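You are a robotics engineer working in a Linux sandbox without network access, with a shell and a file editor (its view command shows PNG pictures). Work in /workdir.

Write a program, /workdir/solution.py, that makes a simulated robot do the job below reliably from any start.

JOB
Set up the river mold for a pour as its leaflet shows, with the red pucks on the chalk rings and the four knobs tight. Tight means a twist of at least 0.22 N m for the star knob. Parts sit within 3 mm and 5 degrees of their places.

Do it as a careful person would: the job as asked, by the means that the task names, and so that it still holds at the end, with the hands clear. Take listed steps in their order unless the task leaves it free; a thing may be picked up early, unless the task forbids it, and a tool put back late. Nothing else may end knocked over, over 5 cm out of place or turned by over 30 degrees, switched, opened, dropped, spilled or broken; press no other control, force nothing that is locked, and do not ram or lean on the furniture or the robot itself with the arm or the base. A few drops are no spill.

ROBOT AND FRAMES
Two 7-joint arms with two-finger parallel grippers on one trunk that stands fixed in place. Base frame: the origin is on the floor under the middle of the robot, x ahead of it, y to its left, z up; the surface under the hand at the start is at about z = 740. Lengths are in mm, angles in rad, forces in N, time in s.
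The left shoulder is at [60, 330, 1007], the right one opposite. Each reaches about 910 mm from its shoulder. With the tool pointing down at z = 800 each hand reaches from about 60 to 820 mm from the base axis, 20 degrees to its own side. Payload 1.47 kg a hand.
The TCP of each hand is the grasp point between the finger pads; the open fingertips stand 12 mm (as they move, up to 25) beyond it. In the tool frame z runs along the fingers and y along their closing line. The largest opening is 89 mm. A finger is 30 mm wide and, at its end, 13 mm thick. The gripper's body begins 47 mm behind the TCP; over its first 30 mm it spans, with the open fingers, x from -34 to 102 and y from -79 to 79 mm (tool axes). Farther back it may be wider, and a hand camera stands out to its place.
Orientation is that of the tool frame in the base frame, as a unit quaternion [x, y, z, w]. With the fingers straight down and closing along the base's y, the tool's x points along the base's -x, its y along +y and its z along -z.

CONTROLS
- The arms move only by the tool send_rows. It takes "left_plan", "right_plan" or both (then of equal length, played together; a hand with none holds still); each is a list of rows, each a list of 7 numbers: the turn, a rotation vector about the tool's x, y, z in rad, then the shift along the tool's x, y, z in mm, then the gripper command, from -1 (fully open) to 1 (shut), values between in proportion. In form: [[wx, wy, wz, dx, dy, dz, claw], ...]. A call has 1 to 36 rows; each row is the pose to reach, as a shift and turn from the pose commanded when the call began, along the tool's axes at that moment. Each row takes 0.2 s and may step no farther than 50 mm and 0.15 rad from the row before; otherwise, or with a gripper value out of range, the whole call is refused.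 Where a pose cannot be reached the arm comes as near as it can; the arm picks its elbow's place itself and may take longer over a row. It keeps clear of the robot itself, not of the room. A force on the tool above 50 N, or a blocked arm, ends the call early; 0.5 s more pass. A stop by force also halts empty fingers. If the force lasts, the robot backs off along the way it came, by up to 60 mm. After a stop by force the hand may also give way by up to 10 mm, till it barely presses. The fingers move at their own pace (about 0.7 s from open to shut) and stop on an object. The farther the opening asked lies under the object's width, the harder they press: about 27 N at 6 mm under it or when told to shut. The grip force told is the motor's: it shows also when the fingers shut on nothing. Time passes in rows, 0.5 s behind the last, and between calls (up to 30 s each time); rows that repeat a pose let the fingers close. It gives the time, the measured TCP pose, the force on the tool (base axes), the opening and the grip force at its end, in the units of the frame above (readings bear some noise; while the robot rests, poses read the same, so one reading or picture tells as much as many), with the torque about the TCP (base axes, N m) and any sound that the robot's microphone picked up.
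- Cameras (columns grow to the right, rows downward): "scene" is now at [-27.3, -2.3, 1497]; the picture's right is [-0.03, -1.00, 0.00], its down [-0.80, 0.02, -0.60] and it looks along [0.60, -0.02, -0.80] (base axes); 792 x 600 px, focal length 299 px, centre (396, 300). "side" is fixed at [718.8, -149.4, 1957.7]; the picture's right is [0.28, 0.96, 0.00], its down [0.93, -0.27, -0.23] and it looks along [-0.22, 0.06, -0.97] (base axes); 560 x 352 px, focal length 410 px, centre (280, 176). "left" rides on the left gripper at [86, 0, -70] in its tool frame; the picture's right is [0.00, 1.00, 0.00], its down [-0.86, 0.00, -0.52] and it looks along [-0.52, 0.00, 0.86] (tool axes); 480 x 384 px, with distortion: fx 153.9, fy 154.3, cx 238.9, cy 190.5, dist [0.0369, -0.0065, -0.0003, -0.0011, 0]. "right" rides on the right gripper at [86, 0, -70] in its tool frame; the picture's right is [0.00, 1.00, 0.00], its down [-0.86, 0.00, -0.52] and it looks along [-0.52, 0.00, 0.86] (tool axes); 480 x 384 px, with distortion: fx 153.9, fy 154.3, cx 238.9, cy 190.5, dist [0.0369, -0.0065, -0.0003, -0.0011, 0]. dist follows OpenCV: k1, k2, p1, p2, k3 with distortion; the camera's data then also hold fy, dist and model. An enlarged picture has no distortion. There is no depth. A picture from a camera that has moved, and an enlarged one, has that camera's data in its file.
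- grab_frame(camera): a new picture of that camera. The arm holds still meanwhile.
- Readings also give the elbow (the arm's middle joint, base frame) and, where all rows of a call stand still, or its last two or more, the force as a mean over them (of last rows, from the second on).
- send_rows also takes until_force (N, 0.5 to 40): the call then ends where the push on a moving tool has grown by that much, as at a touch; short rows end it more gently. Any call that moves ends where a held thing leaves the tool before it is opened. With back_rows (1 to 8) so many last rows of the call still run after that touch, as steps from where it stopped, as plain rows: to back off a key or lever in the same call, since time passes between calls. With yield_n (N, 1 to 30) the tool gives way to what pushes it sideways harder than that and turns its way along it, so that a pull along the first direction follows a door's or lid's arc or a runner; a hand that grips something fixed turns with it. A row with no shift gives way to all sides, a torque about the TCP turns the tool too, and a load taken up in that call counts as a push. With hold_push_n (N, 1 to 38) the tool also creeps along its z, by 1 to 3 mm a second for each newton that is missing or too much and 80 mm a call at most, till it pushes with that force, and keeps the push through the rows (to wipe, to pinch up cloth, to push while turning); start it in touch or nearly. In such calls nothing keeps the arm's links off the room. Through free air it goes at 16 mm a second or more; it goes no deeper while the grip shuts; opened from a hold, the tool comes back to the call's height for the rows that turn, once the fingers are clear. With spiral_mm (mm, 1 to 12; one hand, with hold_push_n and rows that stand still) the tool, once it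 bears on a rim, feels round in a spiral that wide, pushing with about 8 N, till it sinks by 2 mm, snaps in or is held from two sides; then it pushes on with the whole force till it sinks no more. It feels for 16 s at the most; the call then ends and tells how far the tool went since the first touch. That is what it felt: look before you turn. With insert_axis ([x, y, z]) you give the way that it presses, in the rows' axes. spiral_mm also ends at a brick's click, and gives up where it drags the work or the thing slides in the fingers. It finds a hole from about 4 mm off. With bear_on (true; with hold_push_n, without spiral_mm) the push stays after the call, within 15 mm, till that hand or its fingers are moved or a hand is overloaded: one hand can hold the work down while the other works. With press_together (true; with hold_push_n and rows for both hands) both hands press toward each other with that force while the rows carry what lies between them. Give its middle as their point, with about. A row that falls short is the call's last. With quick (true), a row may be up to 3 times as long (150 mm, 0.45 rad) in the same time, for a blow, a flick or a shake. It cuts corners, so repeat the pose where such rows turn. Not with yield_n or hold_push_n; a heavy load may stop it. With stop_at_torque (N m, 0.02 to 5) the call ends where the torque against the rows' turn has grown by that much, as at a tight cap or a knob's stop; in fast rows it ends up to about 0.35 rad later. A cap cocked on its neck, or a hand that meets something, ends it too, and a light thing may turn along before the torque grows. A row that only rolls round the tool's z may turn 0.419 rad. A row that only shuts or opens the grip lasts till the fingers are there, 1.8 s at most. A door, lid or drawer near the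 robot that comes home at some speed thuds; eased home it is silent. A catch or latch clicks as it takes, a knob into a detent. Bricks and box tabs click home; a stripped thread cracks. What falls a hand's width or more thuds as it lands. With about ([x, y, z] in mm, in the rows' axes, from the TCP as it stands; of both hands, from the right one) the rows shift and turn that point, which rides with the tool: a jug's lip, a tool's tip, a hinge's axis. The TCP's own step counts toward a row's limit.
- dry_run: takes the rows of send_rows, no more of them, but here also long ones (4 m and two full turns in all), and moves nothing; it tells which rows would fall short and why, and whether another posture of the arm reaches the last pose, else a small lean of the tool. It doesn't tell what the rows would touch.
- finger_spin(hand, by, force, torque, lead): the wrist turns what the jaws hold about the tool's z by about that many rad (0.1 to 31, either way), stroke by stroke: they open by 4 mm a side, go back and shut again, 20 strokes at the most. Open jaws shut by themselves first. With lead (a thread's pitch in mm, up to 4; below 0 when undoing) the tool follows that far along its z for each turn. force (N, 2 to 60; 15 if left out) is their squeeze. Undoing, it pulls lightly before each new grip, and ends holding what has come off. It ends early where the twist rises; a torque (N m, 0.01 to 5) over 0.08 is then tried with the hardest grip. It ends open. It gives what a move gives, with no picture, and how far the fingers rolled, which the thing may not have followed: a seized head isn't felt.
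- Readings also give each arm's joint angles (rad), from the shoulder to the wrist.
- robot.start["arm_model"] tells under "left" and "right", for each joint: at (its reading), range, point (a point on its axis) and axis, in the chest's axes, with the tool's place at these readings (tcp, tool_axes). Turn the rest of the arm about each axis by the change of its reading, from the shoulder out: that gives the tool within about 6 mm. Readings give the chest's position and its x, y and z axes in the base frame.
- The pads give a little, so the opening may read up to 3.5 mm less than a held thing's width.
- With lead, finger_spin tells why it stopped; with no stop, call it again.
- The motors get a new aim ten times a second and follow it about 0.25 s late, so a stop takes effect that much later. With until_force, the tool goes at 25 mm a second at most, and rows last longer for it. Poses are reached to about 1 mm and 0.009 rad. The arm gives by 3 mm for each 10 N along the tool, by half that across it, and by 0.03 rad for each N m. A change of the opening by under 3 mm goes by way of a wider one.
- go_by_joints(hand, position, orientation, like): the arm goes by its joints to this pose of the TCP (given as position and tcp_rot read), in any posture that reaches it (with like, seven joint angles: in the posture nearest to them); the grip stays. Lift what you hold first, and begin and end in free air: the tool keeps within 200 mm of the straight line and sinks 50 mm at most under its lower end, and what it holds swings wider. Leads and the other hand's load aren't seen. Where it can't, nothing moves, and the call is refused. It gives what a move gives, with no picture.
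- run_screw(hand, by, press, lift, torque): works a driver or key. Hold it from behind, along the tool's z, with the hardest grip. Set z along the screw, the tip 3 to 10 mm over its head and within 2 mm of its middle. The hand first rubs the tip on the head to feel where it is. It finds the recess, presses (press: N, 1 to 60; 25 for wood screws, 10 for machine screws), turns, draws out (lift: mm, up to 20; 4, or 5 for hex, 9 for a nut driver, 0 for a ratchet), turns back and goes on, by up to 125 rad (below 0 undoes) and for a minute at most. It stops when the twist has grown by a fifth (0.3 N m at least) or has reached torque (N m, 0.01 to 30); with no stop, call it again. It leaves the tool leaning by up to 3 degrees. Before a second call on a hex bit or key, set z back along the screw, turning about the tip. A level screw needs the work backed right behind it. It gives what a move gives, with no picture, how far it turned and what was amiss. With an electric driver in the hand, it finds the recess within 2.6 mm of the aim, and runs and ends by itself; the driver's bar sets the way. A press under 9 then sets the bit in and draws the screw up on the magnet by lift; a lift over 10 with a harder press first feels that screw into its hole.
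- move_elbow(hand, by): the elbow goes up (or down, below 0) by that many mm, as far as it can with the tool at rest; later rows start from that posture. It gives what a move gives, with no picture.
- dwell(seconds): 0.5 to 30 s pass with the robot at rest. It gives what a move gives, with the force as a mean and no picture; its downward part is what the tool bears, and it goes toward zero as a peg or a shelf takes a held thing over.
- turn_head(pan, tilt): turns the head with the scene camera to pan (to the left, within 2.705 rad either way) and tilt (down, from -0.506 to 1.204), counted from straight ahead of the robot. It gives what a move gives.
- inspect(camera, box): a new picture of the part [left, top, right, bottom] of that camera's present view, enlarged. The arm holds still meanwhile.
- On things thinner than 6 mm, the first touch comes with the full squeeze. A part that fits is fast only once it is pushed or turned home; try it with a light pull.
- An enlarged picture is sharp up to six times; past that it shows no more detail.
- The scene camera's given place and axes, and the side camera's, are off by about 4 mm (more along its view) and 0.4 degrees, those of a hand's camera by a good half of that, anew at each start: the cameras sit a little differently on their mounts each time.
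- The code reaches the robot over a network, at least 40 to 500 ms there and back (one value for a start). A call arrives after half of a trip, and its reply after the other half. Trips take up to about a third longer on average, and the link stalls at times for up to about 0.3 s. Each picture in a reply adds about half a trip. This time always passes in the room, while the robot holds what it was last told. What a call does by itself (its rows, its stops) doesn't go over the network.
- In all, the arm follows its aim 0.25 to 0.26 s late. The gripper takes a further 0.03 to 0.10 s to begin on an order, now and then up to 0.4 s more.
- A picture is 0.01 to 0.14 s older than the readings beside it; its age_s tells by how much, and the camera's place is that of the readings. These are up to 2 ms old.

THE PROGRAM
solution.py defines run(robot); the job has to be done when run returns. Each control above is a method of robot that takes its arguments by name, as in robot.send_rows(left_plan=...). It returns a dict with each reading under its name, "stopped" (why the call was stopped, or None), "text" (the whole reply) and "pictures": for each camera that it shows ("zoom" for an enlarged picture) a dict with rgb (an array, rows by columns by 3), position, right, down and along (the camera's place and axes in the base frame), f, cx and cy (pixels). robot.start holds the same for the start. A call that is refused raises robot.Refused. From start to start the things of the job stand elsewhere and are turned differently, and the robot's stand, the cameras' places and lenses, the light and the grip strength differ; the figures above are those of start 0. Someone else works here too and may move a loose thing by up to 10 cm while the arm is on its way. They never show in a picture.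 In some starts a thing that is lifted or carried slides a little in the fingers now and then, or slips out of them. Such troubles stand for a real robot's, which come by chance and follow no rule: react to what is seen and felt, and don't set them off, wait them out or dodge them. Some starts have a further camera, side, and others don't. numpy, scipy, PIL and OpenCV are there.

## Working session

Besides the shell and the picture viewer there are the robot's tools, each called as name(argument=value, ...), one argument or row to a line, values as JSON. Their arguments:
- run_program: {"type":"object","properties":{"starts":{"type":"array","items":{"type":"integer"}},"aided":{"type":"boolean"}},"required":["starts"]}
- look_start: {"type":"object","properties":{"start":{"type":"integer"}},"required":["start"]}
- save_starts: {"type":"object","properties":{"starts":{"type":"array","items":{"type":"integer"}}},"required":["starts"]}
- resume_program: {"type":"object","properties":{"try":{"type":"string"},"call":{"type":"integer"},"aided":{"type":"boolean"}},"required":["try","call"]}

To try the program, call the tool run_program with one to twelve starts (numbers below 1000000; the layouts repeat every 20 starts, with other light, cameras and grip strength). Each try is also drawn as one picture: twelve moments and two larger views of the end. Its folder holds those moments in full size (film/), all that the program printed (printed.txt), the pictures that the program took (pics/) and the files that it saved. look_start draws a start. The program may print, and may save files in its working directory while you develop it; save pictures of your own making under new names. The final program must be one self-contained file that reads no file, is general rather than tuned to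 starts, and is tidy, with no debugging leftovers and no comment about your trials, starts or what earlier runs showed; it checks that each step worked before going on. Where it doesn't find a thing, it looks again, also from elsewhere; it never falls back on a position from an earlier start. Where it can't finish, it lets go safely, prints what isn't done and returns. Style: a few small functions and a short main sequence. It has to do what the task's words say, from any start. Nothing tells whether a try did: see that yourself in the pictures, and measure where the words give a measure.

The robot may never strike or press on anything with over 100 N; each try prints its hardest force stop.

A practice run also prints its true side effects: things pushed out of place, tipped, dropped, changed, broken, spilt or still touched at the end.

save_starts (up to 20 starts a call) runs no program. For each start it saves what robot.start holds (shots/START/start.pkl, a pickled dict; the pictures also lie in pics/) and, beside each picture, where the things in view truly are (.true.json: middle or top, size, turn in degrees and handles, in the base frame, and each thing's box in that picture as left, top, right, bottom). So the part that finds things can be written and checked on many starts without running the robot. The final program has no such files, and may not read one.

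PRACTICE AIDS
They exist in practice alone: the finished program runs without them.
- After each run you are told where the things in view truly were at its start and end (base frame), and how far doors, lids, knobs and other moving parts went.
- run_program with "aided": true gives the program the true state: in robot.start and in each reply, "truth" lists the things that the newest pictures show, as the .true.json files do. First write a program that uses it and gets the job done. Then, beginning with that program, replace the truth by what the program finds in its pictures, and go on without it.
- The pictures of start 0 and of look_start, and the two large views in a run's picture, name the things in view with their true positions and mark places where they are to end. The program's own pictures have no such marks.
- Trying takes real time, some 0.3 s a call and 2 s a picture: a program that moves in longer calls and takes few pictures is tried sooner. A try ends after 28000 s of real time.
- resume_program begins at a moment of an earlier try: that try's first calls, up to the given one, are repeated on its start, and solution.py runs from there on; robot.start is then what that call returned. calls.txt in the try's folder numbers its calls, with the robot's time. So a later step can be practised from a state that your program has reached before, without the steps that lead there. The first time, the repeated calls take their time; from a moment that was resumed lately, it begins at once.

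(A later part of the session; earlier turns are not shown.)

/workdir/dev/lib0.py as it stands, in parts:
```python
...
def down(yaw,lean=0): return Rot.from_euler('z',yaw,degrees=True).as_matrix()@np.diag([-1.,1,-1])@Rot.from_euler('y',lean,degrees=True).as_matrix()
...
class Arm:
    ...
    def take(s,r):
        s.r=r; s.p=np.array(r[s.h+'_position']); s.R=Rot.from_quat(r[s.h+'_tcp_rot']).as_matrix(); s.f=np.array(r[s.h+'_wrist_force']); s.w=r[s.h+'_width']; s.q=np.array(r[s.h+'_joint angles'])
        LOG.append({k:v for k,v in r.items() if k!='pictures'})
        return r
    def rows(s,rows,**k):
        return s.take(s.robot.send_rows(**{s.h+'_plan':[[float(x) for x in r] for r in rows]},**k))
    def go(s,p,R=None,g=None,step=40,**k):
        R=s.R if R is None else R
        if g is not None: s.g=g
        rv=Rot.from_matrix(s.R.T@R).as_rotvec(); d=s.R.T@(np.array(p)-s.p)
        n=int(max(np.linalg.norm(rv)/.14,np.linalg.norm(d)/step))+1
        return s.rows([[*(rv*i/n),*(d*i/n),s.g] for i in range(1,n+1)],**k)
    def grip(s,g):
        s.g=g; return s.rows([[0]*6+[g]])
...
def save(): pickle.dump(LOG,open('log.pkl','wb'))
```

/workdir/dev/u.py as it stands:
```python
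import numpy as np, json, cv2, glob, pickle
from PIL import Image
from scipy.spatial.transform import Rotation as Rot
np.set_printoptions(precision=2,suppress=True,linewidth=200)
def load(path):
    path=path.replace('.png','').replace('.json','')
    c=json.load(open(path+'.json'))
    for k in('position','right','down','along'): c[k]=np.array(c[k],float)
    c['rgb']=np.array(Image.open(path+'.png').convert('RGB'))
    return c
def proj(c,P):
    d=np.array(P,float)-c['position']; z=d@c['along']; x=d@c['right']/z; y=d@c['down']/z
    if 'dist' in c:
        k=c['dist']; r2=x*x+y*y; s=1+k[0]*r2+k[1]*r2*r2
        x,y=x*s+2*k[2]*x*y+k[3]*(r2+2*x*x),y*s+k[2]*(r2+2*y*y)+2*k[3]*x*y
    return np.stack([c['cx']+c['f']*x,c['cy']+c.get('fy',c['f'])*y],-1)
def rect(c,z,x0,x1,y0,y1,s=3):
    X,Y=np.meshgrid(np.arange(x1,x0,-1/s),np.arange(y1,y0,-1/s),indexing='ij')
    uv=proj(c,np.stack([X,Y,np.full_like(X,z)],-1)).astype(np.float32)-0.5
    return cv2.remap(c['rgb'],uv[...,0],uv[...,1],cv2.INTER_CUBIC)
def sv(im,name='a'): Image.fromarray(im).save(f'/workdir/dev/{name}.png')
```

View /workdir/dev/a.png

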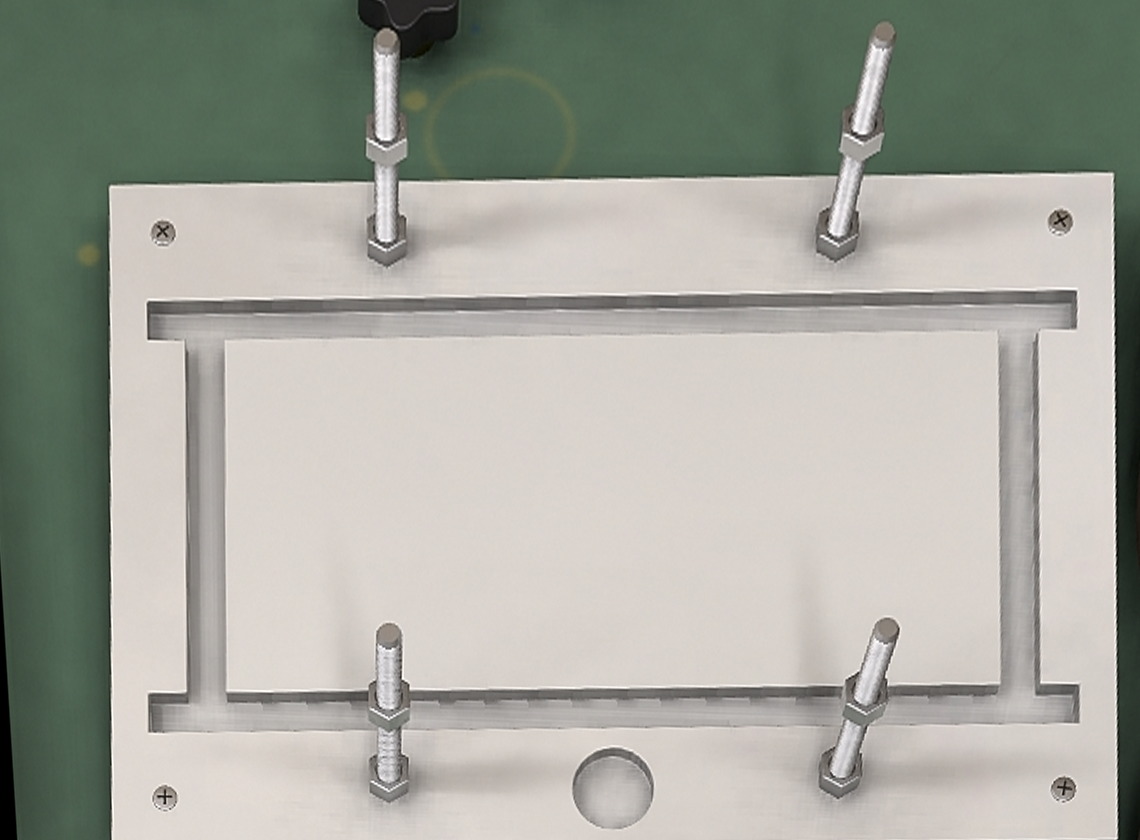

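```bash
cd /workdir/dev; cat > ba.py <<'EOF'
from u import *
from scipy.optimize import least_squares
from scipy.ndimage import map_coordinates, gaussian_filter
d='/workdir/runs/004_start0/pics/'
names=[9,13,16,19,23,26,30,36,39,42,46,49,53,56]
cams=[load(d+'%03d_zoom'%n) for n in names]+[load(d+'%03d_zoom'%n) for n in (4,5,6)]
grp=[0]*7+[1]*7+[2]*3
for c in cams: c['g']=gaussian_filter(c['rgb'].astype(np.float32).mean(2),0.7)
# mold frame: u along length (base y), v across (base x)
geo=dict(L=168,W=112,gl=155.8,go=72.5,gi=59.5,si=129.5,so=142.5,pv=-92,pr=13.6,pu=0,su=150.5,sv=95)
G=list(geo)
def model(g):
    E=[]
    def seg(a,b,n,pol):
        a=np.array(a,float);b=np.array(b,float);t=np.linspace(.04,.96,n)[:,None]
        E.append((a+(b-a)*t,np.tile(pol,(n,1))))
    for s in(-1,1):
        seg([s*g['W'],-g['L']],[s*g['W'],g['L']],40,[s,0])
        seg([-g['W'],s*g['L']],[g['W'],s*g['L']],30,[0,s])
        seg([s*g['go'],-g['gl']],[s*g['go'],g['gl']],40,[-s,0])
        seg([s*g['gi'],-g['si']],[s*g['gi'],g['si']],40,[s,0])
        seg([-g['gi'],s*g['si']],[g['gi'],s*g['si']],20,[0,s])
        seg([-g['gi'],s*g['so']],[g['gi'],s*g['so']],20,[0,-s])
        for t in(-1,1): seg([t*(g['gi']+2),s*g['gl']],[t*(g['go']-2),s*g['gl']],5,[0,-s])
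    a=np.arange(24)*np.pi/12; n=np.c_[np.cos(a),np.sin(a)]
    E.append((n*g['pr']+[g['pv'],g['pu']],-n))
    P=np.vstack([e[0] for e in E]);N=np.vstack([e[1] for e in E])
    return np.c_[P,np.zeros(len(P))],np.c_[N,np.zeros(len(N))]
def unpack(x):
    g=dict(zip(G,x[4:4+len(G)])); k=4+len(G)
    M=x[k:k+18].reshape(3,6); C=x[k+18:].reshape(-1,6)
    out=[]
    for c,gi,e in zip(cams,grp,C):
        R=np.c_[c['right'],c['down'],c['along']]; m=M[gi]+e
        R2=R@Rot.from_rotvec(m[3:]/1000).as_matrix()
        out.append(dict(c,position=c['position']+R@m[:3],right=R2[:,0],down=R2[:,1],along=R2[:,2]))
    P,N=model(g); Rb=Rot.from_euler('z',x[3],degrees=True).as_matrix()
    return P@Rb.T+x[:3],N@Rb.T,out,M,C,g
x=np.r_[511,-84,756,-0.7,[geo[k] for k in G],np.zeros(18+6*len(cams))]
for rng in (12,8,5,3,2,2):
    P,N,cs,M,C,g=unpack(x); obs=[]
    for c in cs:
        uv=proj(c,P); T=np.cross(N,[0,0,1]); t=proj(c,P+T*.5)-uv; t/=np.linalg.norm(t,axis=1)[:,None]; n=np.c_[t[:,1],-t[:,0]]
        n*=np.sign(((proj(c,P+N*.5)-uv)*n).sum(1))[:,None]
        s=np.arange(-rng-1,rng+1.01,.5)
        q=uv[:,None]+n[:,None]*s[None,:,None]
        pr=sum(map_coordinates(c['g'],[q[...,1]-.5+k*t[:,1:],q[...,0]-.5+k*t[:,:1]],order=1,cval=np.nan) for k in(-1,0,1))/3
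        gr=pr[:,:-2]-pr[:,2:]; ok=~np.isnan(gr).any(1); gr=np.nan_to_num(gr)
        if rng>4: 
            ok[np.r_[70:205,275:len(P)]]&=False if rng>8 else True
        i=gr[:,1:-1].argmax(1)+1; r=np.arange(len(i)); a,b,cc=gr[r,i-1],gr[r,i],gr[r,i+1]
        off=s[1:-1][i]+.5*np.clip(.5*(a-cc)/np.minimum(a-2*b+cc,-1e-6),-1,1)
        ok&=(b>5)&(b>=a)&(b>=cc)
        obs.append((ok,(uv+n*off[:,None])[ok],n[ok]))
    def res(x,w=None):
        P,N,cs,M,C,g=unpack(x)
        r=np.concatenate([((proj(c,P[o[0]])-o[1])*o[2]).sum(1) for c,o in zip(cs,obs)])
        if w is None: return r
        return np.r_[r*w,(C/[.6,.6,.6,2.5,2.5,2.5]).ravel(),(M/np.array([[2,2,2,4,4,4]]*2+[[4,4,4,7,7,7]])).ravel(),(x[4:4+len(G)]-[geo[k] for k in G])/(5 if rng<8 else .3)]
    for it in range(3):
        r=res(x); w=1/np.sqrt(1+(r/(rng*.15))**2)/1.0
        r0=res(x,w); J=np.stack([(res(x+1e-3*e,w)-r0)/1e-3 for e in np.eye(len(x))],1)
        x=x-np.linalg.lstsq(J,r0,rcond=None)[0]
    print(rng,len(r),np.median(abs(r)),x[:4],{k:round(float(v),2) for k,v in unpack(x)[5].items()})
P,N,cs,M,C,g=unpack(x)
print(M);print(C);print(C[:14].std(0))
pickle.dump((x[:4],[{k:v for k,v in c.items() if k!='g'} for c in cs]),open('ba.pkl','wb'))
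ims=[]
for c in (cs[0],cs[6],cs[5],cs[11]):
    im=cv2.resize(c['rgb'],None,fx=1.6,fy=1.6,interpolation=cv2.INTER_CUBIC)
    for u in proj(c,P)*1.6: cv2.circle(im,(int(u[0]),int(u[1])),1,(255,0,0),-1)
    ims.append(im)
sv(np.vstack([np.hstack(ims[:2]),np.hstack(ims[2:])]))
EOF
python3 ba.py
```

```text
12 2016 0.11189207994474165 [514.8  -80.31 760.85   0.12] {'L': 168.12, 'W': 111.83, 'gl': 155.8, 'go': 72.38, 'gi': 59.5, 'si': 129.5, 'so': 142.5, 'pv': -92.0, 'pr': 13.6, 'pu': -0.0, 'su': 150.5, 'sv': 95.0}
8 6481 0.1248572769365139 [514.74 -80.01 760.84   0.16] {'L': 168.06, 'W': 111.85, 'gl': 155.42, 'go': 72.52, 'gi': 59.32, 'si': 129.41, 'so': 142.46, 'pv': -92.84, 'pr': 13.62, 'pu': 0.05, 'su': 150.5, 'sv': 95.0}
5 6487 0.10260918480773391 [514.77 -79.92 761.44   0.15] {'L': 167.69, 'W': 111.6, 'gl': 155.06, 'go': 72.37, 'gi': 59.16, 'si': 129.03, 'so': 142.14, 'pv': -92.67, 'pr': 13.61, 'pu': 0.03, 'su': 150.5, 'sv': 95.0}
3 6538 0.09371509596550352 [514.77 -79.94 761.44   0.15] {'L': 167.69, 'W': 111.62, 'gl': 155.06, 'go': 72.37, 'gi': 59.17, 'si': 129.03, 'so': 142.14, 'pv': -92.68, 'pr': 13.6, 'pu': 0.03, 'su': 150.5, 'sv': 95.0}
2 6529 0.0913233960958729 [514.77 -79.95 761.41   0.15] {'L': 167.71, 'W': 111.64, 'gl': 155.08, 'go': 72.38, 'gi': 59.18, 'si': 129.04, 'so': 142.15, 'pv': -92.69, 'pr': 13.6, 'pu': 0.03, 'su': 150.5, 'sv': 95.0}
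2 6529 0.09146517602307272 [514.77 -79.95 761.41   0.15] {'L': 167.71, 'W': 111.64, 'gl': 155.08, 'go': 72.38, 'gi': 59.18, 'si': 129.04, 'so': 142.15, 'pv': -92.69, 'pr': 13.6, 'pu': 0.03, 'su': 150.5, 'sv': 95.0}
[[ 1.77  0.87 -1.89  4.04 -3.87  1.16]
 [ 1.93  2.23  4.55  1.52  2.17 -3.38]
 [ 1.84 -2.28 -1.46  4.45 -6.01  6.86]]
[[-0.03 -0.45 -0.52  1.22 -0.68  0.72]
 [-0.12  0.54  0.14 -0.83 -0.42  1.15]
 [ 0.4  -0.16  0.02  0.27  1.71 -0.4 ]
 [ 0.16  0.19  0.38 -1.11 -0.08 -0.46]
 [-0.13  0.33 -0.56 -0.25 -0.6   0.04]
 [ 0.06  0.07  0.28  0.83 -1.11 -0.32]
 [-0.19 -0.45  0.09  1.44 -0.32 -0.28]
 [ 0.98 -0.27  0.78  0.73  2.37 -0.98]
 [ 0.23 -0.04  0.21 -0.1   0.59  0.37]
 [-0.01  0.32 -1.52 -0.17  0.02  0.09]
 [-0.27 -0.2   0.45  0.04 -1.04 -0.28]
 [-0.3   0.01  0.63 -0.27 -0.36 -0.11]
 [-0.32 -0.05 -0.06  0.35 -0.72 -0.33]
 [-0.14  0.43 -0.07  0.01 -0.02 -0.08]
 [-0.01  0.01  0.03  0.21 -0.41  0.22]
 [ 0.05 -0.07 -0.1   0.17 -0.01  0.35]
 [ 0.    0.01  0.04  0.19 -0.35  0.31]]
[0.33 0.3  0.56 0.69 0.96 0.51]
```

View /workdir/dev/a.png

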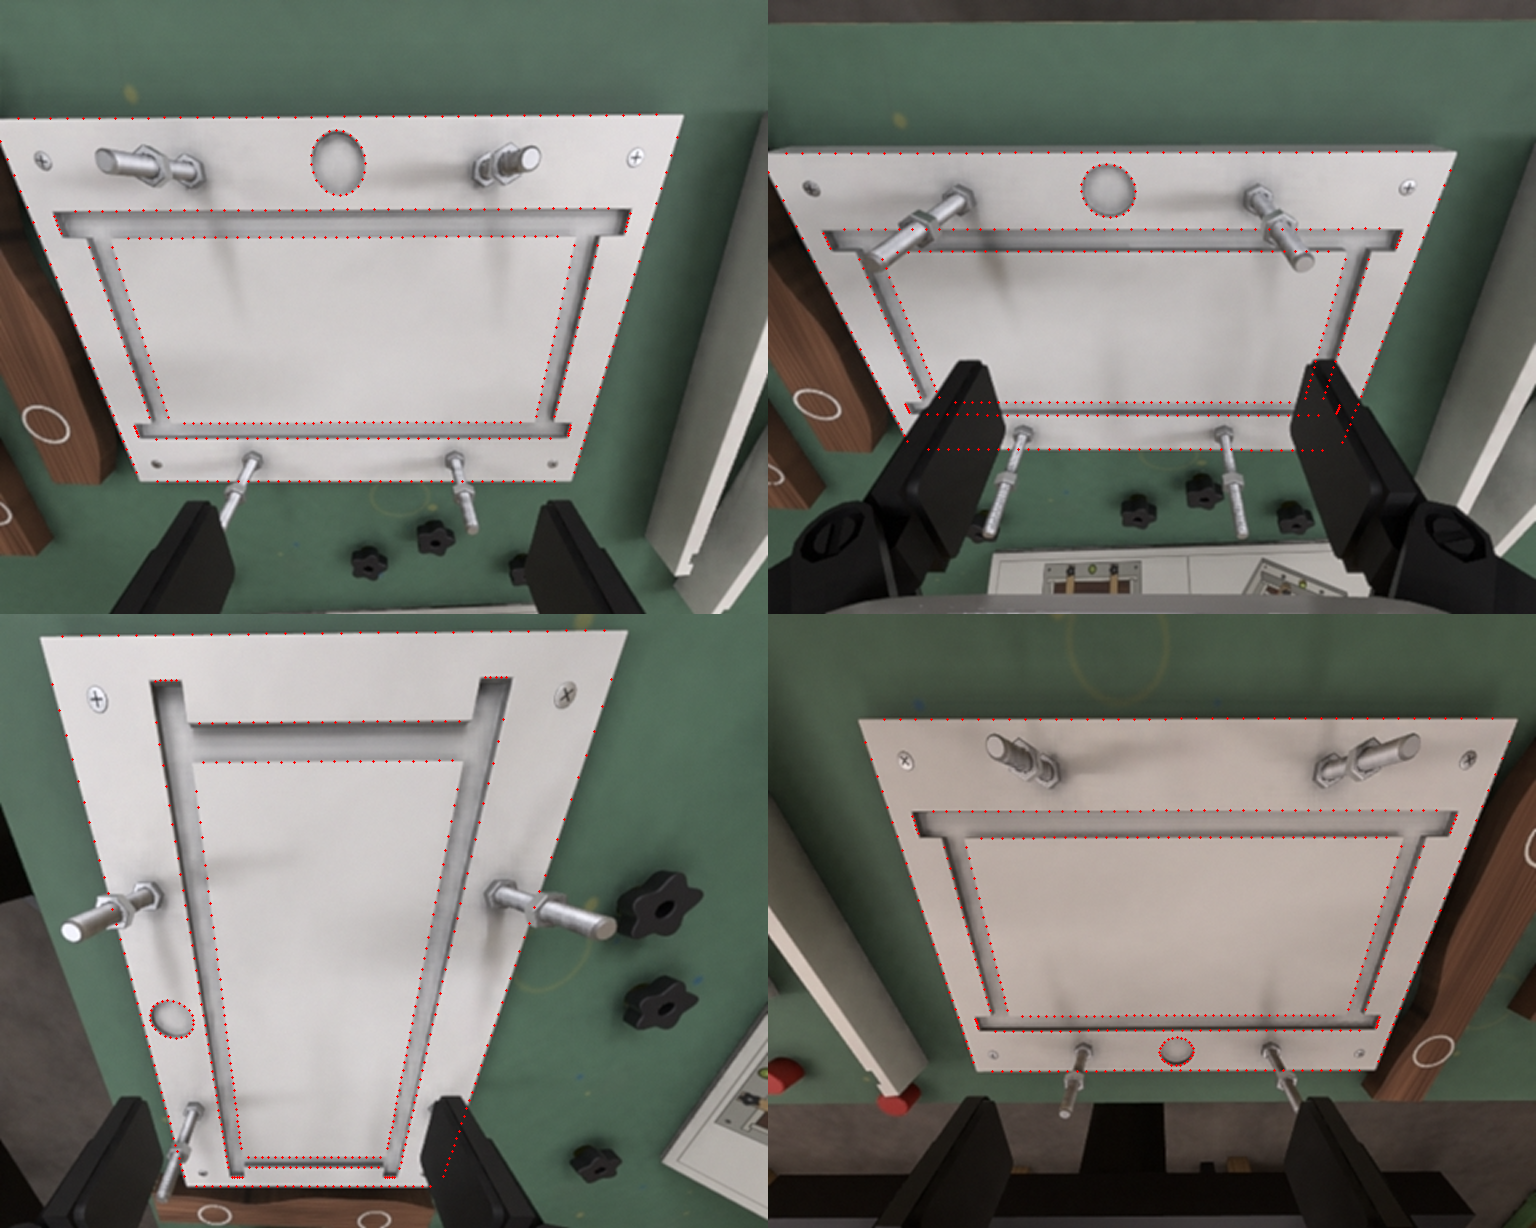

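```bash
cd /workdir/dev; sed -i 's/geo=dict(L=168,W=112,gl=155.8,go=72.5,gi=59.5,si=129.5,so=142.5,pv=-92,/geo=dict(L=168,W=112,gl=155.6,go=72.6,gi=59.4,si=129.4,so=142.6,pv=-93,/; s/(5 if rng<8 else .3)\]/.1]/' ba.py; python3 ba.py | head -10; cat > t.py <<'EOF'
from u import *
b,cs=pickle.load(open('ba.pkl','rb'))
Rb=Rot.from_euler('z',b[3],degrees=True).as_matrix()
def loc(c): return dict(c,position=Rb.T@(c['position']-b[:3]),right=Rb.T@c['right'],down=Rb.T@c['down'],along=Rb.T@c['along'])
cs=[loc(c) for c in cs]
def ray(c,u,v):
    d=c['along']+c['right']*(u-c['cx'])/c['f']+c['down']*(v-c['cy'])/c['f']; return d/np.linalg.norm(d)
def tri(obs):
    A=np.zeros((3,3));y=np.zeros(3)
    for i,u,v in obs:
        d=ray(cs[i],u/1.6,v/1.6);M=np.eye(3)-np.outer(d,d);A+=M;y+=M@cs[i]['position']
    return np.linalg.solve(A,y)
print(tri([(0,529,157),(6,1303-768,262),(5,71,933-614)]))
print(tri([(0,473,527),(6,1242-768,535),(5,605,928-614),(11,995-768,743-614)]))
# side elevation through near studs
def elev(c,x,y0,y1,z0,z1,s=6):
    Z,Y=np.meshgrid(np.arange(z1,z0,-1/s),np.arange(y1,y0,-1/s),indexing='ij')
    uv=proj(c,np.stack([np.full_like(Z,x),Y,Z],-1)).astype(np.float32)-.5
    im=cv2.remap(c['rgb'],uv[...,0],uv[...,1],cv2.INTER_CUBIC)
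    for z in range(z0,z1,10): cv2.line(im,(0,int((z1-z)*s)),(15,int((z1-z)*s)),(255,0,0)); cv2.putText(im,str(z),(18,int((z1-z)*s)+4),0,.4,(255,0,0))
    return im
sv(np.hstack([elev(cs[15],-93,55,95,-30,90),elev(cs[15],93,55,95,-30,90),elev(cs[15],-112,-20,20,-30,90),elev(cs[15],72.6,-20,20,-30,90),elev(cs[15],-93+13.6,-20,20,-30,90)]))
EOF
python3 t.py
```

```text
12 2016 0.10170729951827864 [514.82 -80.27 760.87   0.12] {'L': 168.11, 'W': 111.87, 'gl': 155.6, 'go': 72.53, 'gi': 59.4, 'si': 129.4, 'so': 142.6, 'pv': -93.0, 'pr': 13.6, 'pu': -0.0, 'su': 150.5, 'sv': 95.0}
8 6485 0.1273086141297477 [514.75 -80.   760.68   0.16] {'L': 168.15, 'W': 111.93, 'gl': 155.52, 'go': 72.58, 'gi': 59.37, 'si': 129.47, 'so': 142.55, 'pv': -92.95, 'pr': 13.64, 'pu': 0.03, 'su': 150.5, 'sv': 95.0}
5 6489 0.10140297224133274 [514.8  -79.97 760.62   0.14] {'L': 168.16, 'W': 111.94, 'gl': 155.53, 'go': 72.59, 'gi': 59.34, 'si': 129.41, 'so': 142.56, 'pv': -92.96, 'pr': 13.64, 'pu': 0.02, 'su': 150.5, 'sv': 95.0}
3 6537 0.09399671698759475 [514.8  -79.99 760.63   0.14] {'L': 168.16, 'W': 111.95, 'gl': 155.53, 'go': 72.59, 'gi': 59.35, 'si': 129.4, 'so': 142.55, 'pv': -92.97, 'pr': 13.64, 'pu': 0.02, 'su': 150.5, 'sv': 95.0}
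2 6529 0.09161443681177693 [514.8  -80.   760.64   0.14] {'L': 168.15, 'W': 111.96, 'gl': 155.53, 'go': 72.59, 'gi': 59.35, 'si': 129.4, 'so': 142.55, 'pv': -92.97, 'pr': 13.63, 'pu': 0.02, 'su': 150.5, 'sv': 95.0}
2 6531 0.09178903871340749 [514.79 -80.   760.64   0.14] {'L': 168.15, 'W': 111.96, 'gl': 155.54, 'go': 72.59, 'gi': 59.35, 'si': 129.4, 'so': 142.55, 'pv': -92.97, 'pr': 13.63, 'pu': 0.02, 'su': 150.5, 'sv': 95.0}
[[ 1.81  0.56 -1.91  3.97 -3.92  1.2 ]
 [ 1.91  1.93  4.55  1.47  2.16 -3.33]
 [ 1.87 -1.69 -3.35  4.64 -6.16  6.92]]
[[-0.04 -0.4  -0.52  1.14 -0.7   0.7 ]
[-90.4   74.49  73.1 ]
[90.96 75.33 71.63]
```

View /workdir/dev/a.png

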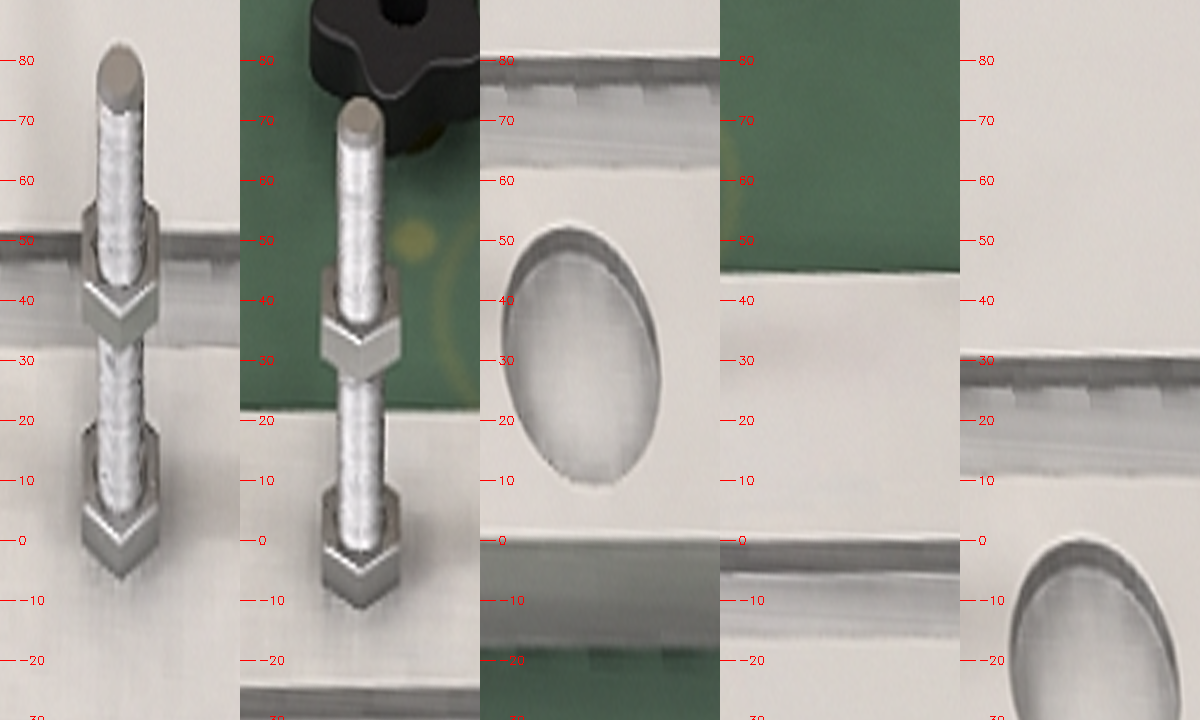

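```bash
cd /workdir/dev; cat > t.py <<'EOF'
from u import *
b,cs=pickle.load(open('ba.pkl','rb'))
d='/workdir/runs/003_start0/pics/'
def fix(c):
    c=dict(c); k=cs[15]
    for a in('position','right','down','along'): c[a]=k[a]
    c['position']=c['position']-[0,0,b[2]-758]
    return c
def obj(c,cx,cy,yaw,z,L,W,s=5):
    V,U=np.meshgrid(np.arange(W,-W,-1/s),np.arange(-L,L,1/s),indexing='ij')
    a=np.radians(yaw); X=cx+U*np.cos(a)-V*np.sin(a); Y=cy+U*np.sin(a)+V*np.cos(a)
    uv=proj(c,np.stack([X,Y,np.full_like(X,z)],-1)).astype(np.float32)-.5
    im=cv2.remap(c['rgb'],uv[...,0],uv[...,1],cv2.INTER_CUBIC)
    for u in range(-L+L%10,L,10):
        for v in range(-W+W%10,W,10): cv2.circle(im,(int((u+L)*s),int((W-v)*s)),1 if u%50 else 2,(0,255,255),-1)
    return im
c=fix(load(d+'008_zoom')); c2=fix(load(d+'007_zoom'))
sv(np.vstack([obj(c,499,-283,-3,762,160,35),obj(c,579,-381,177,762,160,35),obj(c,550,-477,5,756,160,22),obj(c2,552,167,8,784,160,15)]))
EOF
python3 t.py
```

```text
(no output)
```

View /workdir/dev/a.png

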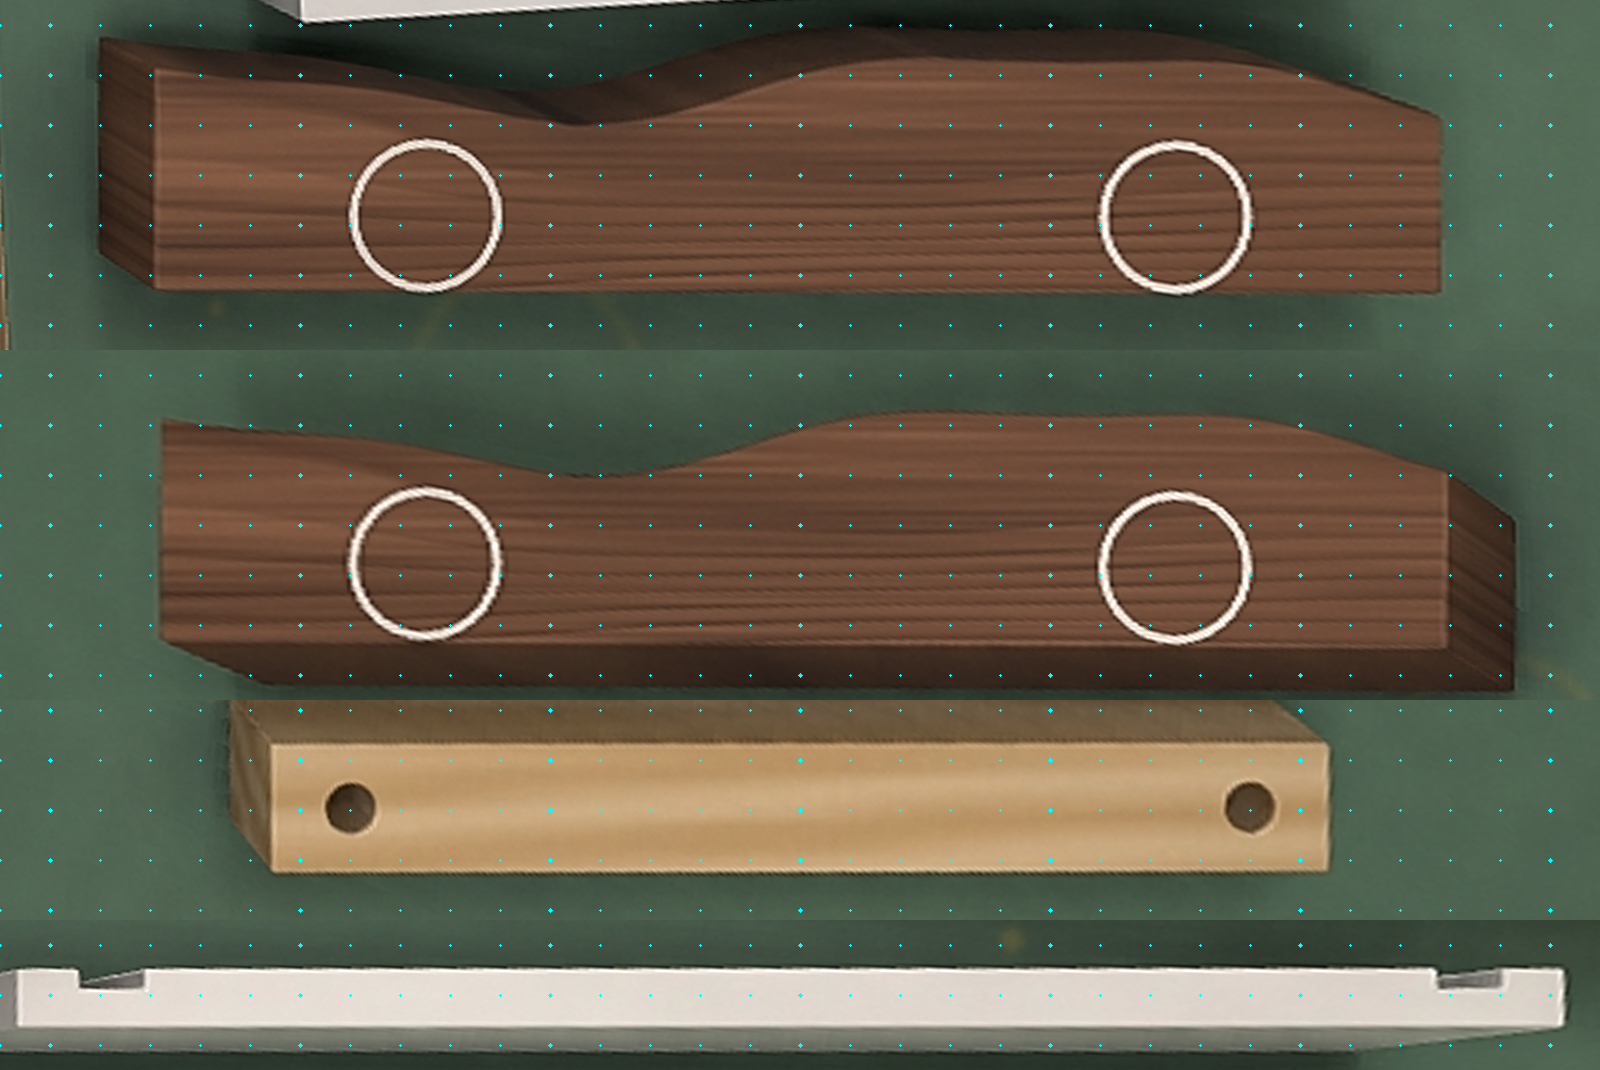

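```bash
cd /workdir; cat dev/lib0.py > solution.py; cat >> solution.py <<'EOF'
def run(robot):
    L,R=Arm(robot,'left'),Arm(robot,'right')
    R.go([330,-560,1080],down(0))
    cam=robot.start['pictures']['scene']
    p=np.array([380,0,1120.]); d=p-cam['position']; d/=np.linalg.norm(d)
    z=np.array([0,-1.,0]); 
    def shot():
        u=proj(cam,p+[0,60,0])
        robot.inspect(camera='scene',box=[int(u[0]-66),int(u[1]-50),int(u[0]+66),int(u[1]+50)])
    for x in (d,np.cross(d,z)):
        M=np.c_[x,np.cross(z,x),z]
        r=L.take(robot.go_by_joints(hand='left',position=list(p),orientation=list(Rot.from_matrix(M).as_quat())))
        print(r['text'])
        for g in ((-1,-.3,.3,.7,1) if x is d else (1,-1)):
            r=L.grip(g); print(g,L.w,r['left_gripper_force'],r['t'],L.p); shot()
    r=L.take(robot.go_by_joints(hand='left',position=[450,100,950],orientation=[0,1,0,0],like=[.5,0,0,1.2,0,1.2,-2.6]))
    print(r['text'])
    L.go([515,-80,840],down(0))
    for g in (-1,-.6,-.2,.2,.6,1):
        L.go([515,-80,793],down(0),g); L.grip(g)
        r=L.go([515,-80,760],down(0),until_force=3,step=2)
        print(g,L.w,L.p,L.f,r['stopped'],r['t'],L.q)
        r=L.take(robot.dwell(seconds=1)); print('   ',L.p,L.f)
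    print(r['text'])
    L.go([515,-80,900],down(0)); L.go([380,60,900],down(0)); L.go([380,60,775],down(0))
    r=L.go([380,60,745],down(0),until_force=3,step=2); print(r['text'])
    r=L.rows([[0]*6+[1]]*10,hold_push_n=5); print(r['text'])
    L.go([380,60,900],down(0))
    print(robot.dry_run(left_plan=[[0,0,0,-500,0,0,1]]))
    save()
EOF
```

```text
(no output)
```

run_program(
  starts=[0],
)

```text
start 0: the program ran to its end; ended at 71 s after 50 calls; force stops 0; side effects: none; picture: runs/005_start0/film.png
truly, at the start (base frame, mm): long mold wall middle [552.0, 167.0, 762.0], turned 8.0 degrees; short mold wall middle [526.0, 296.0, 762.0], turned -90.0 degrees; walnut slab middle [499.0, -283.0, 751.0], turned -3.0 degrees; clamp bar middle [550.0, -477.0, 748.0], turned 95.0 degrees; long mold wall middle [621.0, 241.0, 762.0], turned 0.0 degrees; short mold wall middle [473.0, 448.0, 762.0], turned -171.0 degrees; walnut slab middle [579.0, -381.0, 751.0], turned 177.0 degrees; clamp bar middle [522.0, -568.0, 748.0], turned 89.0 degrees; hold-down puck middle [394.0, 268.0, 751.0], turned -28.0 degrees; hold-down puck middle [592.0, 349.0, 751.0], turned 151.0 degrees; hold-down puck middle [722.0, 369.0, 751.0], turned -177.0 degrees; hold-down puck middle [368.0, 171.0, 751.0], turned -3.0 degrees; bubble level middle [522.0, 363.0, 747.0], turned -8.0 degrees; star knob middle [695.0, -13.0, 750.0], turned 96.0 degrees; star knob middle [738.0, 75.0, 750.0], turned -113.0 degrees; star knob middle [756.0, -224.0, 750.0], turned -169.0 degrees
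truly, at the end (base frame, mm): long mold wall middle [552.0, 167.0, 762.0], turned 8.0 degrees; short mold wall middle [526.0, 296.0, 762.0], turned -90.0 degrees; walnut slab middle [499.0, -283.0, 751.0], turned -3.0 degrees; clamp bar middle [550.0, -477.0, 748.0], turned 95.0 degrees; long mold wall middle [621.0, 241.0, 762.0], turned 0.0 degrees; short mold wall middle [473.0, 448.0, 762.0], turned -171.0 degrees; walnut slab middle [579.0, -381.0, 751.0], turned 177.0 degrees; clamp bar middle [522.0, -568.0, 748.0], turned 89.0 degrees; hold-down puck middle [394.0, 268.0, 751.0], turned -28.0 degrees; hold-down puck middle [592.0, 349.0, 751.0], turned 151.0 degrees; hold-down puck middle [722.0, 369.0, 751.0], turned -177.0 degrees; hold-down puck middle [368.0, 171.0, 751.0], turned -3.0 degrees; bubble level middle [522.0, 363.0, 747.0], turned -8.0 degrees; star knob middle [695.0, -13.0, 750.0], turned 96.0 degrees; star knob middle [738.0, 75.0, 750.0], turned -113.0 degrees; star knob middle [756.0, -224.0, 750.0], turned -169.0 degrees
_torque: [-0.01, 0.02, 0.04]
right_width: 88.8
right_gripper_force: 0.1
right_joint angles: [1.004, -1.187, -0.855, 2.026, -0.859, 1.963, -2.964]
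right_elbow: [-48.0, -570.5, 1150.0]
chest position: [0.4, -0.1, 1007.8]
chest axes: [[1.0, 0.0, 0.0], [0.0, 1.0, 0.0], [0.0, 0.0, 1.0]]
head pan, tilt: [-0.031, 0.927]
t: 66.5
left_position: [378.6, 58.9, 764.7]
left_tcp_rot: [-0.004, 1.0, 0.001, 0.0]
left_wrist_force: [-0.1, -0.2, 0.6]
left_ft_torque: [-0.02, -0.03, 0.01]
left_width: 0.0
left_gripper_force: 21.8
left_joint angles: [0.916, 0.232, -0.201, 2.44, 0.098, 0.478, -2.501]
left_elbow: [139.6, 243.7, 1278.7]
right_position: [331.9, -560.6, 1079.4]
right_tcp_rot: [-0.001, 1.0, 0.0, 0.0]
right_wrist_force: [-0.4, -0.5, 0.1]
right_ft_torque: [0.0, 0.03, -0.02]
right_width: 88.8
right_gripper_force: 0.1
right_joint angles: [1.004, -1.187, -0.855, 2.026, -0.859, 1.963, -2.964]
right_elbow: [-46.8, -571.8, 1150.7]
left joints allow a turn about the tool's z of: [0.698, -6.283]
chest position: [0.4, -0.1, 1007.8]
chest axes: [[1.0, 0.0, 0.0], [0.0, 1.0, 0.0], [0.0, 0.0, 1.0]]
head pan, tilt: [-0.031, 0.927]
stopped in row 7 (left hand): the force on the tool changed by as much as was asked; the commanded pose now lies on the row's line, as far along as the tool got
t: 69.1
left_position: [378.7, 59.0, 764.6]
left_tcp_rot: [-0.003, 1.0, 0.0, 0.0]
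left_wrist_force: [-1.3, 0.1, 5.0]
left_mean force: [-1.7, 0.04, 4.75]
left_ft_torque: [-0.05, 0.02, 0.0]
left_width: 0.0
left_gripper_force: 22.0
left_joint angles: [0.913, 0.232, -0.199, 2.442, 0.099, 0.476, -2.505]
left_elbow: [139.6, 243.7, 1278.7]
right_position: [331.9, -560.6, 1079.4]
right_tcp_rot: [-0.001, 1.0, 0.0, 0.0]
right_wrist_force: [0.7, -0.8, 0.4]
right_mean force: [0.14, 0.03, 0.01]
right_ft_torque: [0.0, 0.04, 0.02]
right_width: 88.8
right_gripper_force: 0.1
right_joint angles: [1.004, -1.187, -0.855, 2.026, -0.859, 1.963, -2.964]
right_elbow: [-46.8, -571.8, 1150.7]
left joints allow a turn about the tool's z of: [0.698, -6.283]
chest position: [0.3, -0.1, 1007.8]
chest axes: [[1.0, 0.0, 0.0001], [0.0, 1.0, 0.0], [-0.0001, 0.0, 1.0]]
head pan, tilt: [-0.031, 0.927]
{'stopped': None, 'text': 'left hand would fall short: row 1 (row 1: the arm is stretched; short by 163.0 mm and 0.0 rad; no clear posture reaches the last pose from here)', 'left hand would fall short': 'row 1 (row 1: the arm is stretched; short by 163.0 mm and 0.0 rad; no clear posture reaches the last pose from here)', 'pictures': {}}
```

```bash
cd /workdir; grep -v -E '^(right_|chest|head|left_(elbow|ft|tcp|wrist|gripper|width))' runs/005_start0/printed.txt | cut -c1-330 | head -40; cd dev; cat > t.py <<'EOF'
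from u import *
b,cs=pickle.load(open('ba.pkl','rb'))
d='/workdir/runs/005_start0/'
log=pickle.load(open(d+'log.pkl','rb'))
def fix(c):
    c=dict(c); k=cs[15]
    for a in('position','right','down','along'): c[a]=k[a]
    c['position']=c['position']-[0,0,b[2]-758]
    return c
f=sorted(glob.glob(d+'pics/*zoom.png'))
ims=[]
for k,(x,i) in enumerate(zip(f,[4,5,6,7,8,10,11])):
    r=log[i]; p=np.array(r['left_position']); R=Rot.from_quat(r['left_tcp_rot']).as_matrix(); s=2.2
    Z,Y=np.meshgrid(np.arange(-170,35,1/s),np.arange(-90,90,1/s) if k<5 else np.arange(-50,130,1/s),indexing='ij')
    P=p+Z[...,None]*R[:,2]+Y[...,None]*R[:,1 if k<5 else 0]
    uv=proj(fix(load(x)),P).astype(np.float32)-.5
    im=cv2.remap(load(x)['rgb'],uv[...,0],uv[...,1],cv2.INTER_CUBIC); im=(255*(im/255.)**.6).astype(np.uint8)
    y0=Y[0,0]
    for z in range(-170,35,10):
        for y in range(int(y0),int(y0)+180,10): cv2.circle(im,(int((y-y0)*s),int((z+170)*s)),1,(255,0,0) if z%50==0 or y%50==0 else (0,255,255),-1)
    cv2.putText(im,str(r['left_width']),(5,20),0,.6,(255,255,0),2)
    ims.append(im)
ims.append(ims[0]*0)
sv(np.vstack([np.hstack(ims[:4]),np.hstack(ims[4:])]))
EOF
python3 t.py
```

```text
t: 6.0
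left_position: [379.1, -0.7, 1119.2]
left_joint angles: [0.73, -0.38, -0.367, 2.538, 1.696, 1.18, 0.087]
-1 88.8 0.0 6.8 [ 379.    -1.  1119.1]
-0.3 58.0 0.1 8.0 [ 379.    -1.  1119.1]
0.3 31.0 0.1 9.3 [ 379.    -1.  1119.1]
0.7 12.6 0.1 10.5 [ 379.    -1.  1119.1]
1 0.0 22.1 11.6 [ 379.    -1.  1119.1]
t: 14.3
left_position: [378.9, -1.0, 1119.0]
left_joint angles: [0.733, -0.384, -0.367, 2.538, 1.695, 1.171, 1.66]
1 0.0 21.9 15.1 [ 378.9   -1.  1119.2]
-1 88.8 0.1 16.6 [ 378.9   -1.  1119.2]
t: 22.3
left_position: [449.4, 100.6, 948.2]
left_joint angles: [0.808, -0.038, -0.271, 2.133, -0.01, 1.049, -2.595]
-1 88.8 [515.2 -80.5 771. ] [0.9 0.4 0.5] stopped in row 13 (left hand): the force on the tool changed by as much as was asked; the commanded pose now lies on the row's line, as far along as the tool got 30.6 [ 0.9   0.73 -0.21  1.59  0.18  0.83 -2.52]
    [515.2 -80.4 771.1] [-0.9  0.5 -0.1]
-0.6 70.8 [514.2 -81.4 778.4] [-1.4 -0.6  1.3] stopped in row 11 (left hand): the force on the tool changed by as much as was asked; the commanded pose now lies on the row's line, as far along as the tool got 37.0 [ 0.9   0.72 -0.2   1.59  0.17  0.85 -2.51]
    [514.2 -81.3 778.4] [-0.2  0.   0. ]
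-0.2 53.0 [515.7 -80.7 781.9] [ 0.2 -0.2  0.7] stopped in row 7 (left hand): the force on the tool changed by as much as was asked; the commanded pose now lies on the row's line, as far along as the tool got 42.3 [ 0.89  0.71 -0.19  1.59  0.16  0.86 -2.5 ]
    [515.6 -80.6 782. ] [ 0.5 -0.1 -0.8]
0.2 36.0 [514.6 -77.8 782.9] [0.1 0.4 0.1] stopped in row 7 (left hand): the force on the tool changed by as much as was asked; the commanded pose now lies on the row's line, as far along as the tool got 47.5 [ 0.88  0.7  -0.18  1.6   0.16  0.85 -2.51]
    [514.5 -77.9 782.9] [-1.2 -0.2 -0.3]
0.6 18.1 [515.2 -81.1 784.4] [ 0.2  0.1 -0.3] stopped in row 8 (left hand): the force on the tool changed by as much as was asked; the commanded pose now lies on the row's line, as far along as the tool got 53.3 [ 0.87  0.71 -0.18  1.58  0.16  0.87 -2.5 ]
    [515.2 -81.2 784.4] [ 0.3 -0.4  1.6]
1 0.0 [513.7 -80.  783.4] [0.  0.1 0.3] stopped in row 6 (left hand): the force on the tool changed by as much as was asked; the commanded pose now lies on the row's line, as far along as the tool got 58.8 [ 0.88  0.7  -0.17  1.6   0.15  0.85 -2.5 ]
    [513.8 -79.9 783.4] [0.7 0.5 0.1]
t: 60.4
left_position: [513.8, -79.9, 783.4]
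left_mean force: [0.27, 0.02, 0.22]
left_joint angles: [0.876, 0.7, -0.175, 1.602, 0.148, 0.85, -2.499]
t: 66.5
left_position: [378.6, 58.9, 764.7]
left_joint angles: [0.916, 0.232, -0.201, 2.44, 0.098, 0.478, -2.501]
left joints allow a turn about the tool's z of: [0.698, -6.283]
stopped in row 7 (left hand): the force on the tool changed by as much as was asked; the commanded pose now lies on the row's line, as far along as the tool got
t: 69.1
left_position: [378.7, 59.0, 764.6]
left_mean force: [-1.7, 0.04, 4.75]
```

View /workdir/dev/a.png

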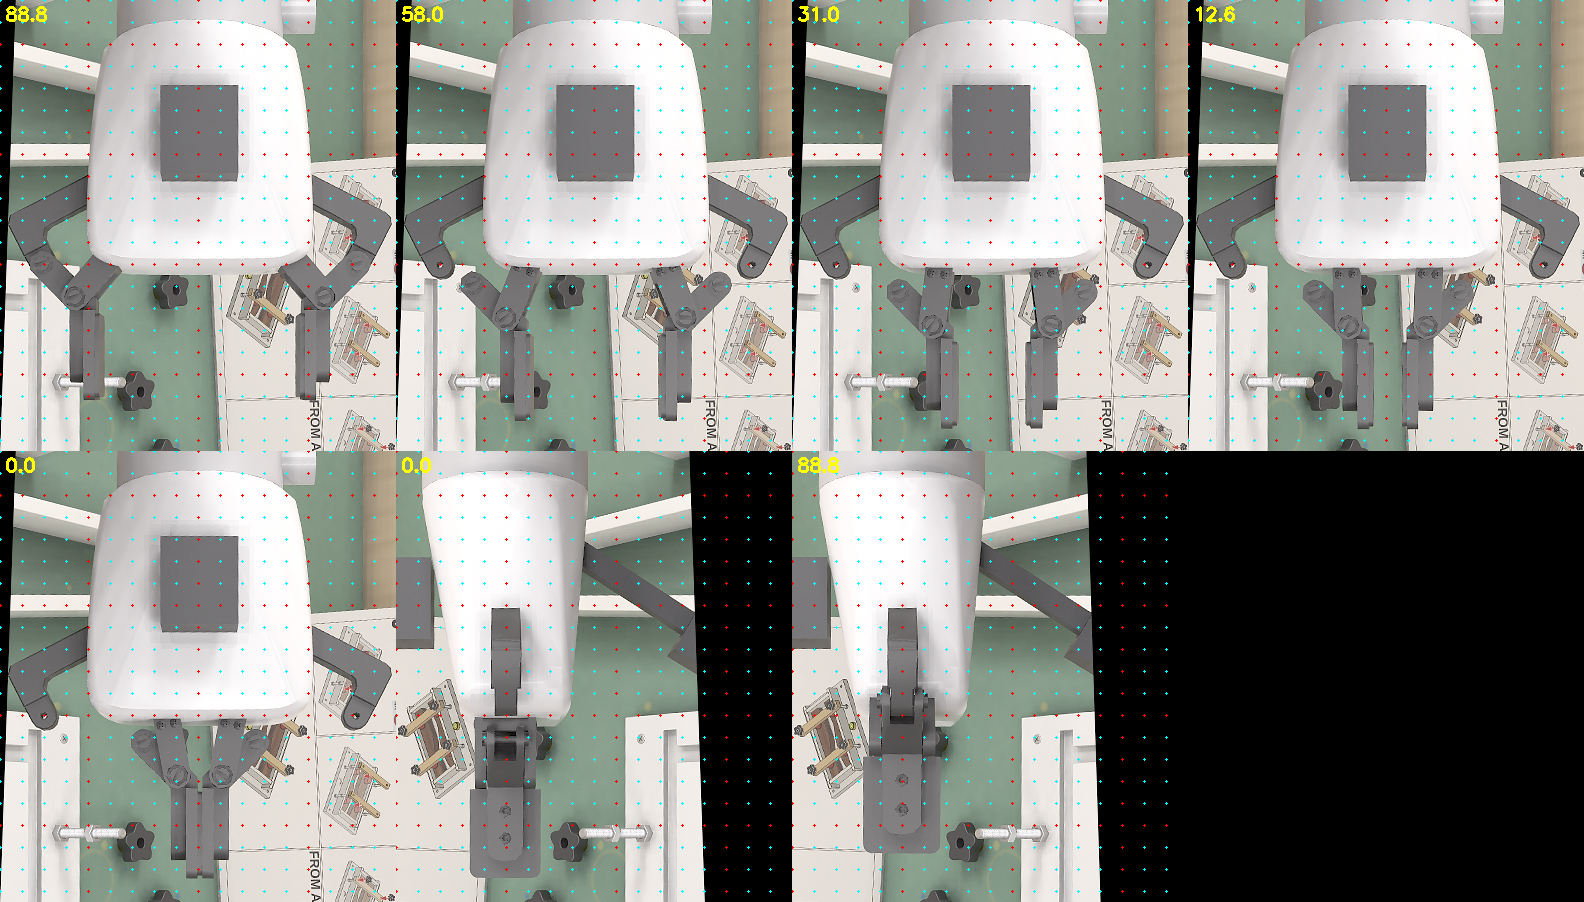

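```bash
cd /workdir; cat >> dev/lib0.py <<'EOF'
def posture(h,p,yaw,lean=0):
    sg=1 if h=='left' else -1
    d=np.array(p,float)-[60,330*sg,1007]; az=math.atan2(d[1],d[0])
    r=math.hypot(d[0],d[1])-247*math.sin(lean)-76*math.cos(lean); z=d[2]+247*math.cos(lean)-76*math.sin(lean)
    D=math.hypot(r,z); a,b=297.7,351.2
    al=math.atan2(r,z)-math.acos((a*a+D*D-b*b)/(2*a*D)); bend=math.pi-math.acos((a*a+b*b-D*D)/(2*a*b))
    q2=al-.177; q4=bend+.3996
    return [-sg*az,q2,0,q4,0,math.pi-q2-q4-lean,(sg*(math.radians(yaw)-az))%(2*math.pi)-math.pi]
def jgo(A,p,yaw):
    q=posture(A.h,p,yaw)
    r=A.take(A.robot.go_by_joints(hand=A.h,position=[float(x) for x in p],orientation=list(Rot.from_matrix(down(yaw)).as_quat()),like=q))
    return q
EOF
cat dev/lib0.py > solution.py; cat >> solution.py <<'EOF'
def run(robot):
    L,R=Arm(robot,'left'),Arm(robot,'right')
    q=jgo(L,[230,560,1030],140); print(np.array(q),L.q,L.r['t'])
    q=jgo(R,[230,-560,1030],-140); print(np.array(q),R.q,R.r['t'])
    r=R.take(robot.turn_head(pan=-0.08,tilt=0.93))
    cam=robot.grab_frame(camera='scene')['pictures']['scene']
    T=[]
    for y0,y1 in ((130,640),(-330,200),(-800,-260)):
        uv=proj(cam,[[x,y,z] for x in(250,900) for y in (y0,y1) for z in (740,790)])
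        lo=np.maximum(uv.min(0),0);hi=np.minimum(uv.max(0),[792,600])
        r=robot.inspect(camera='scene',box=[int(lo[0]),int(lo[1]),int(hi[0]),int(hi[1])])
        T+=r['truth']
    pickle.dump(T,open('truth.pkl','wb'))
EOF
```

```text
(no output)
```

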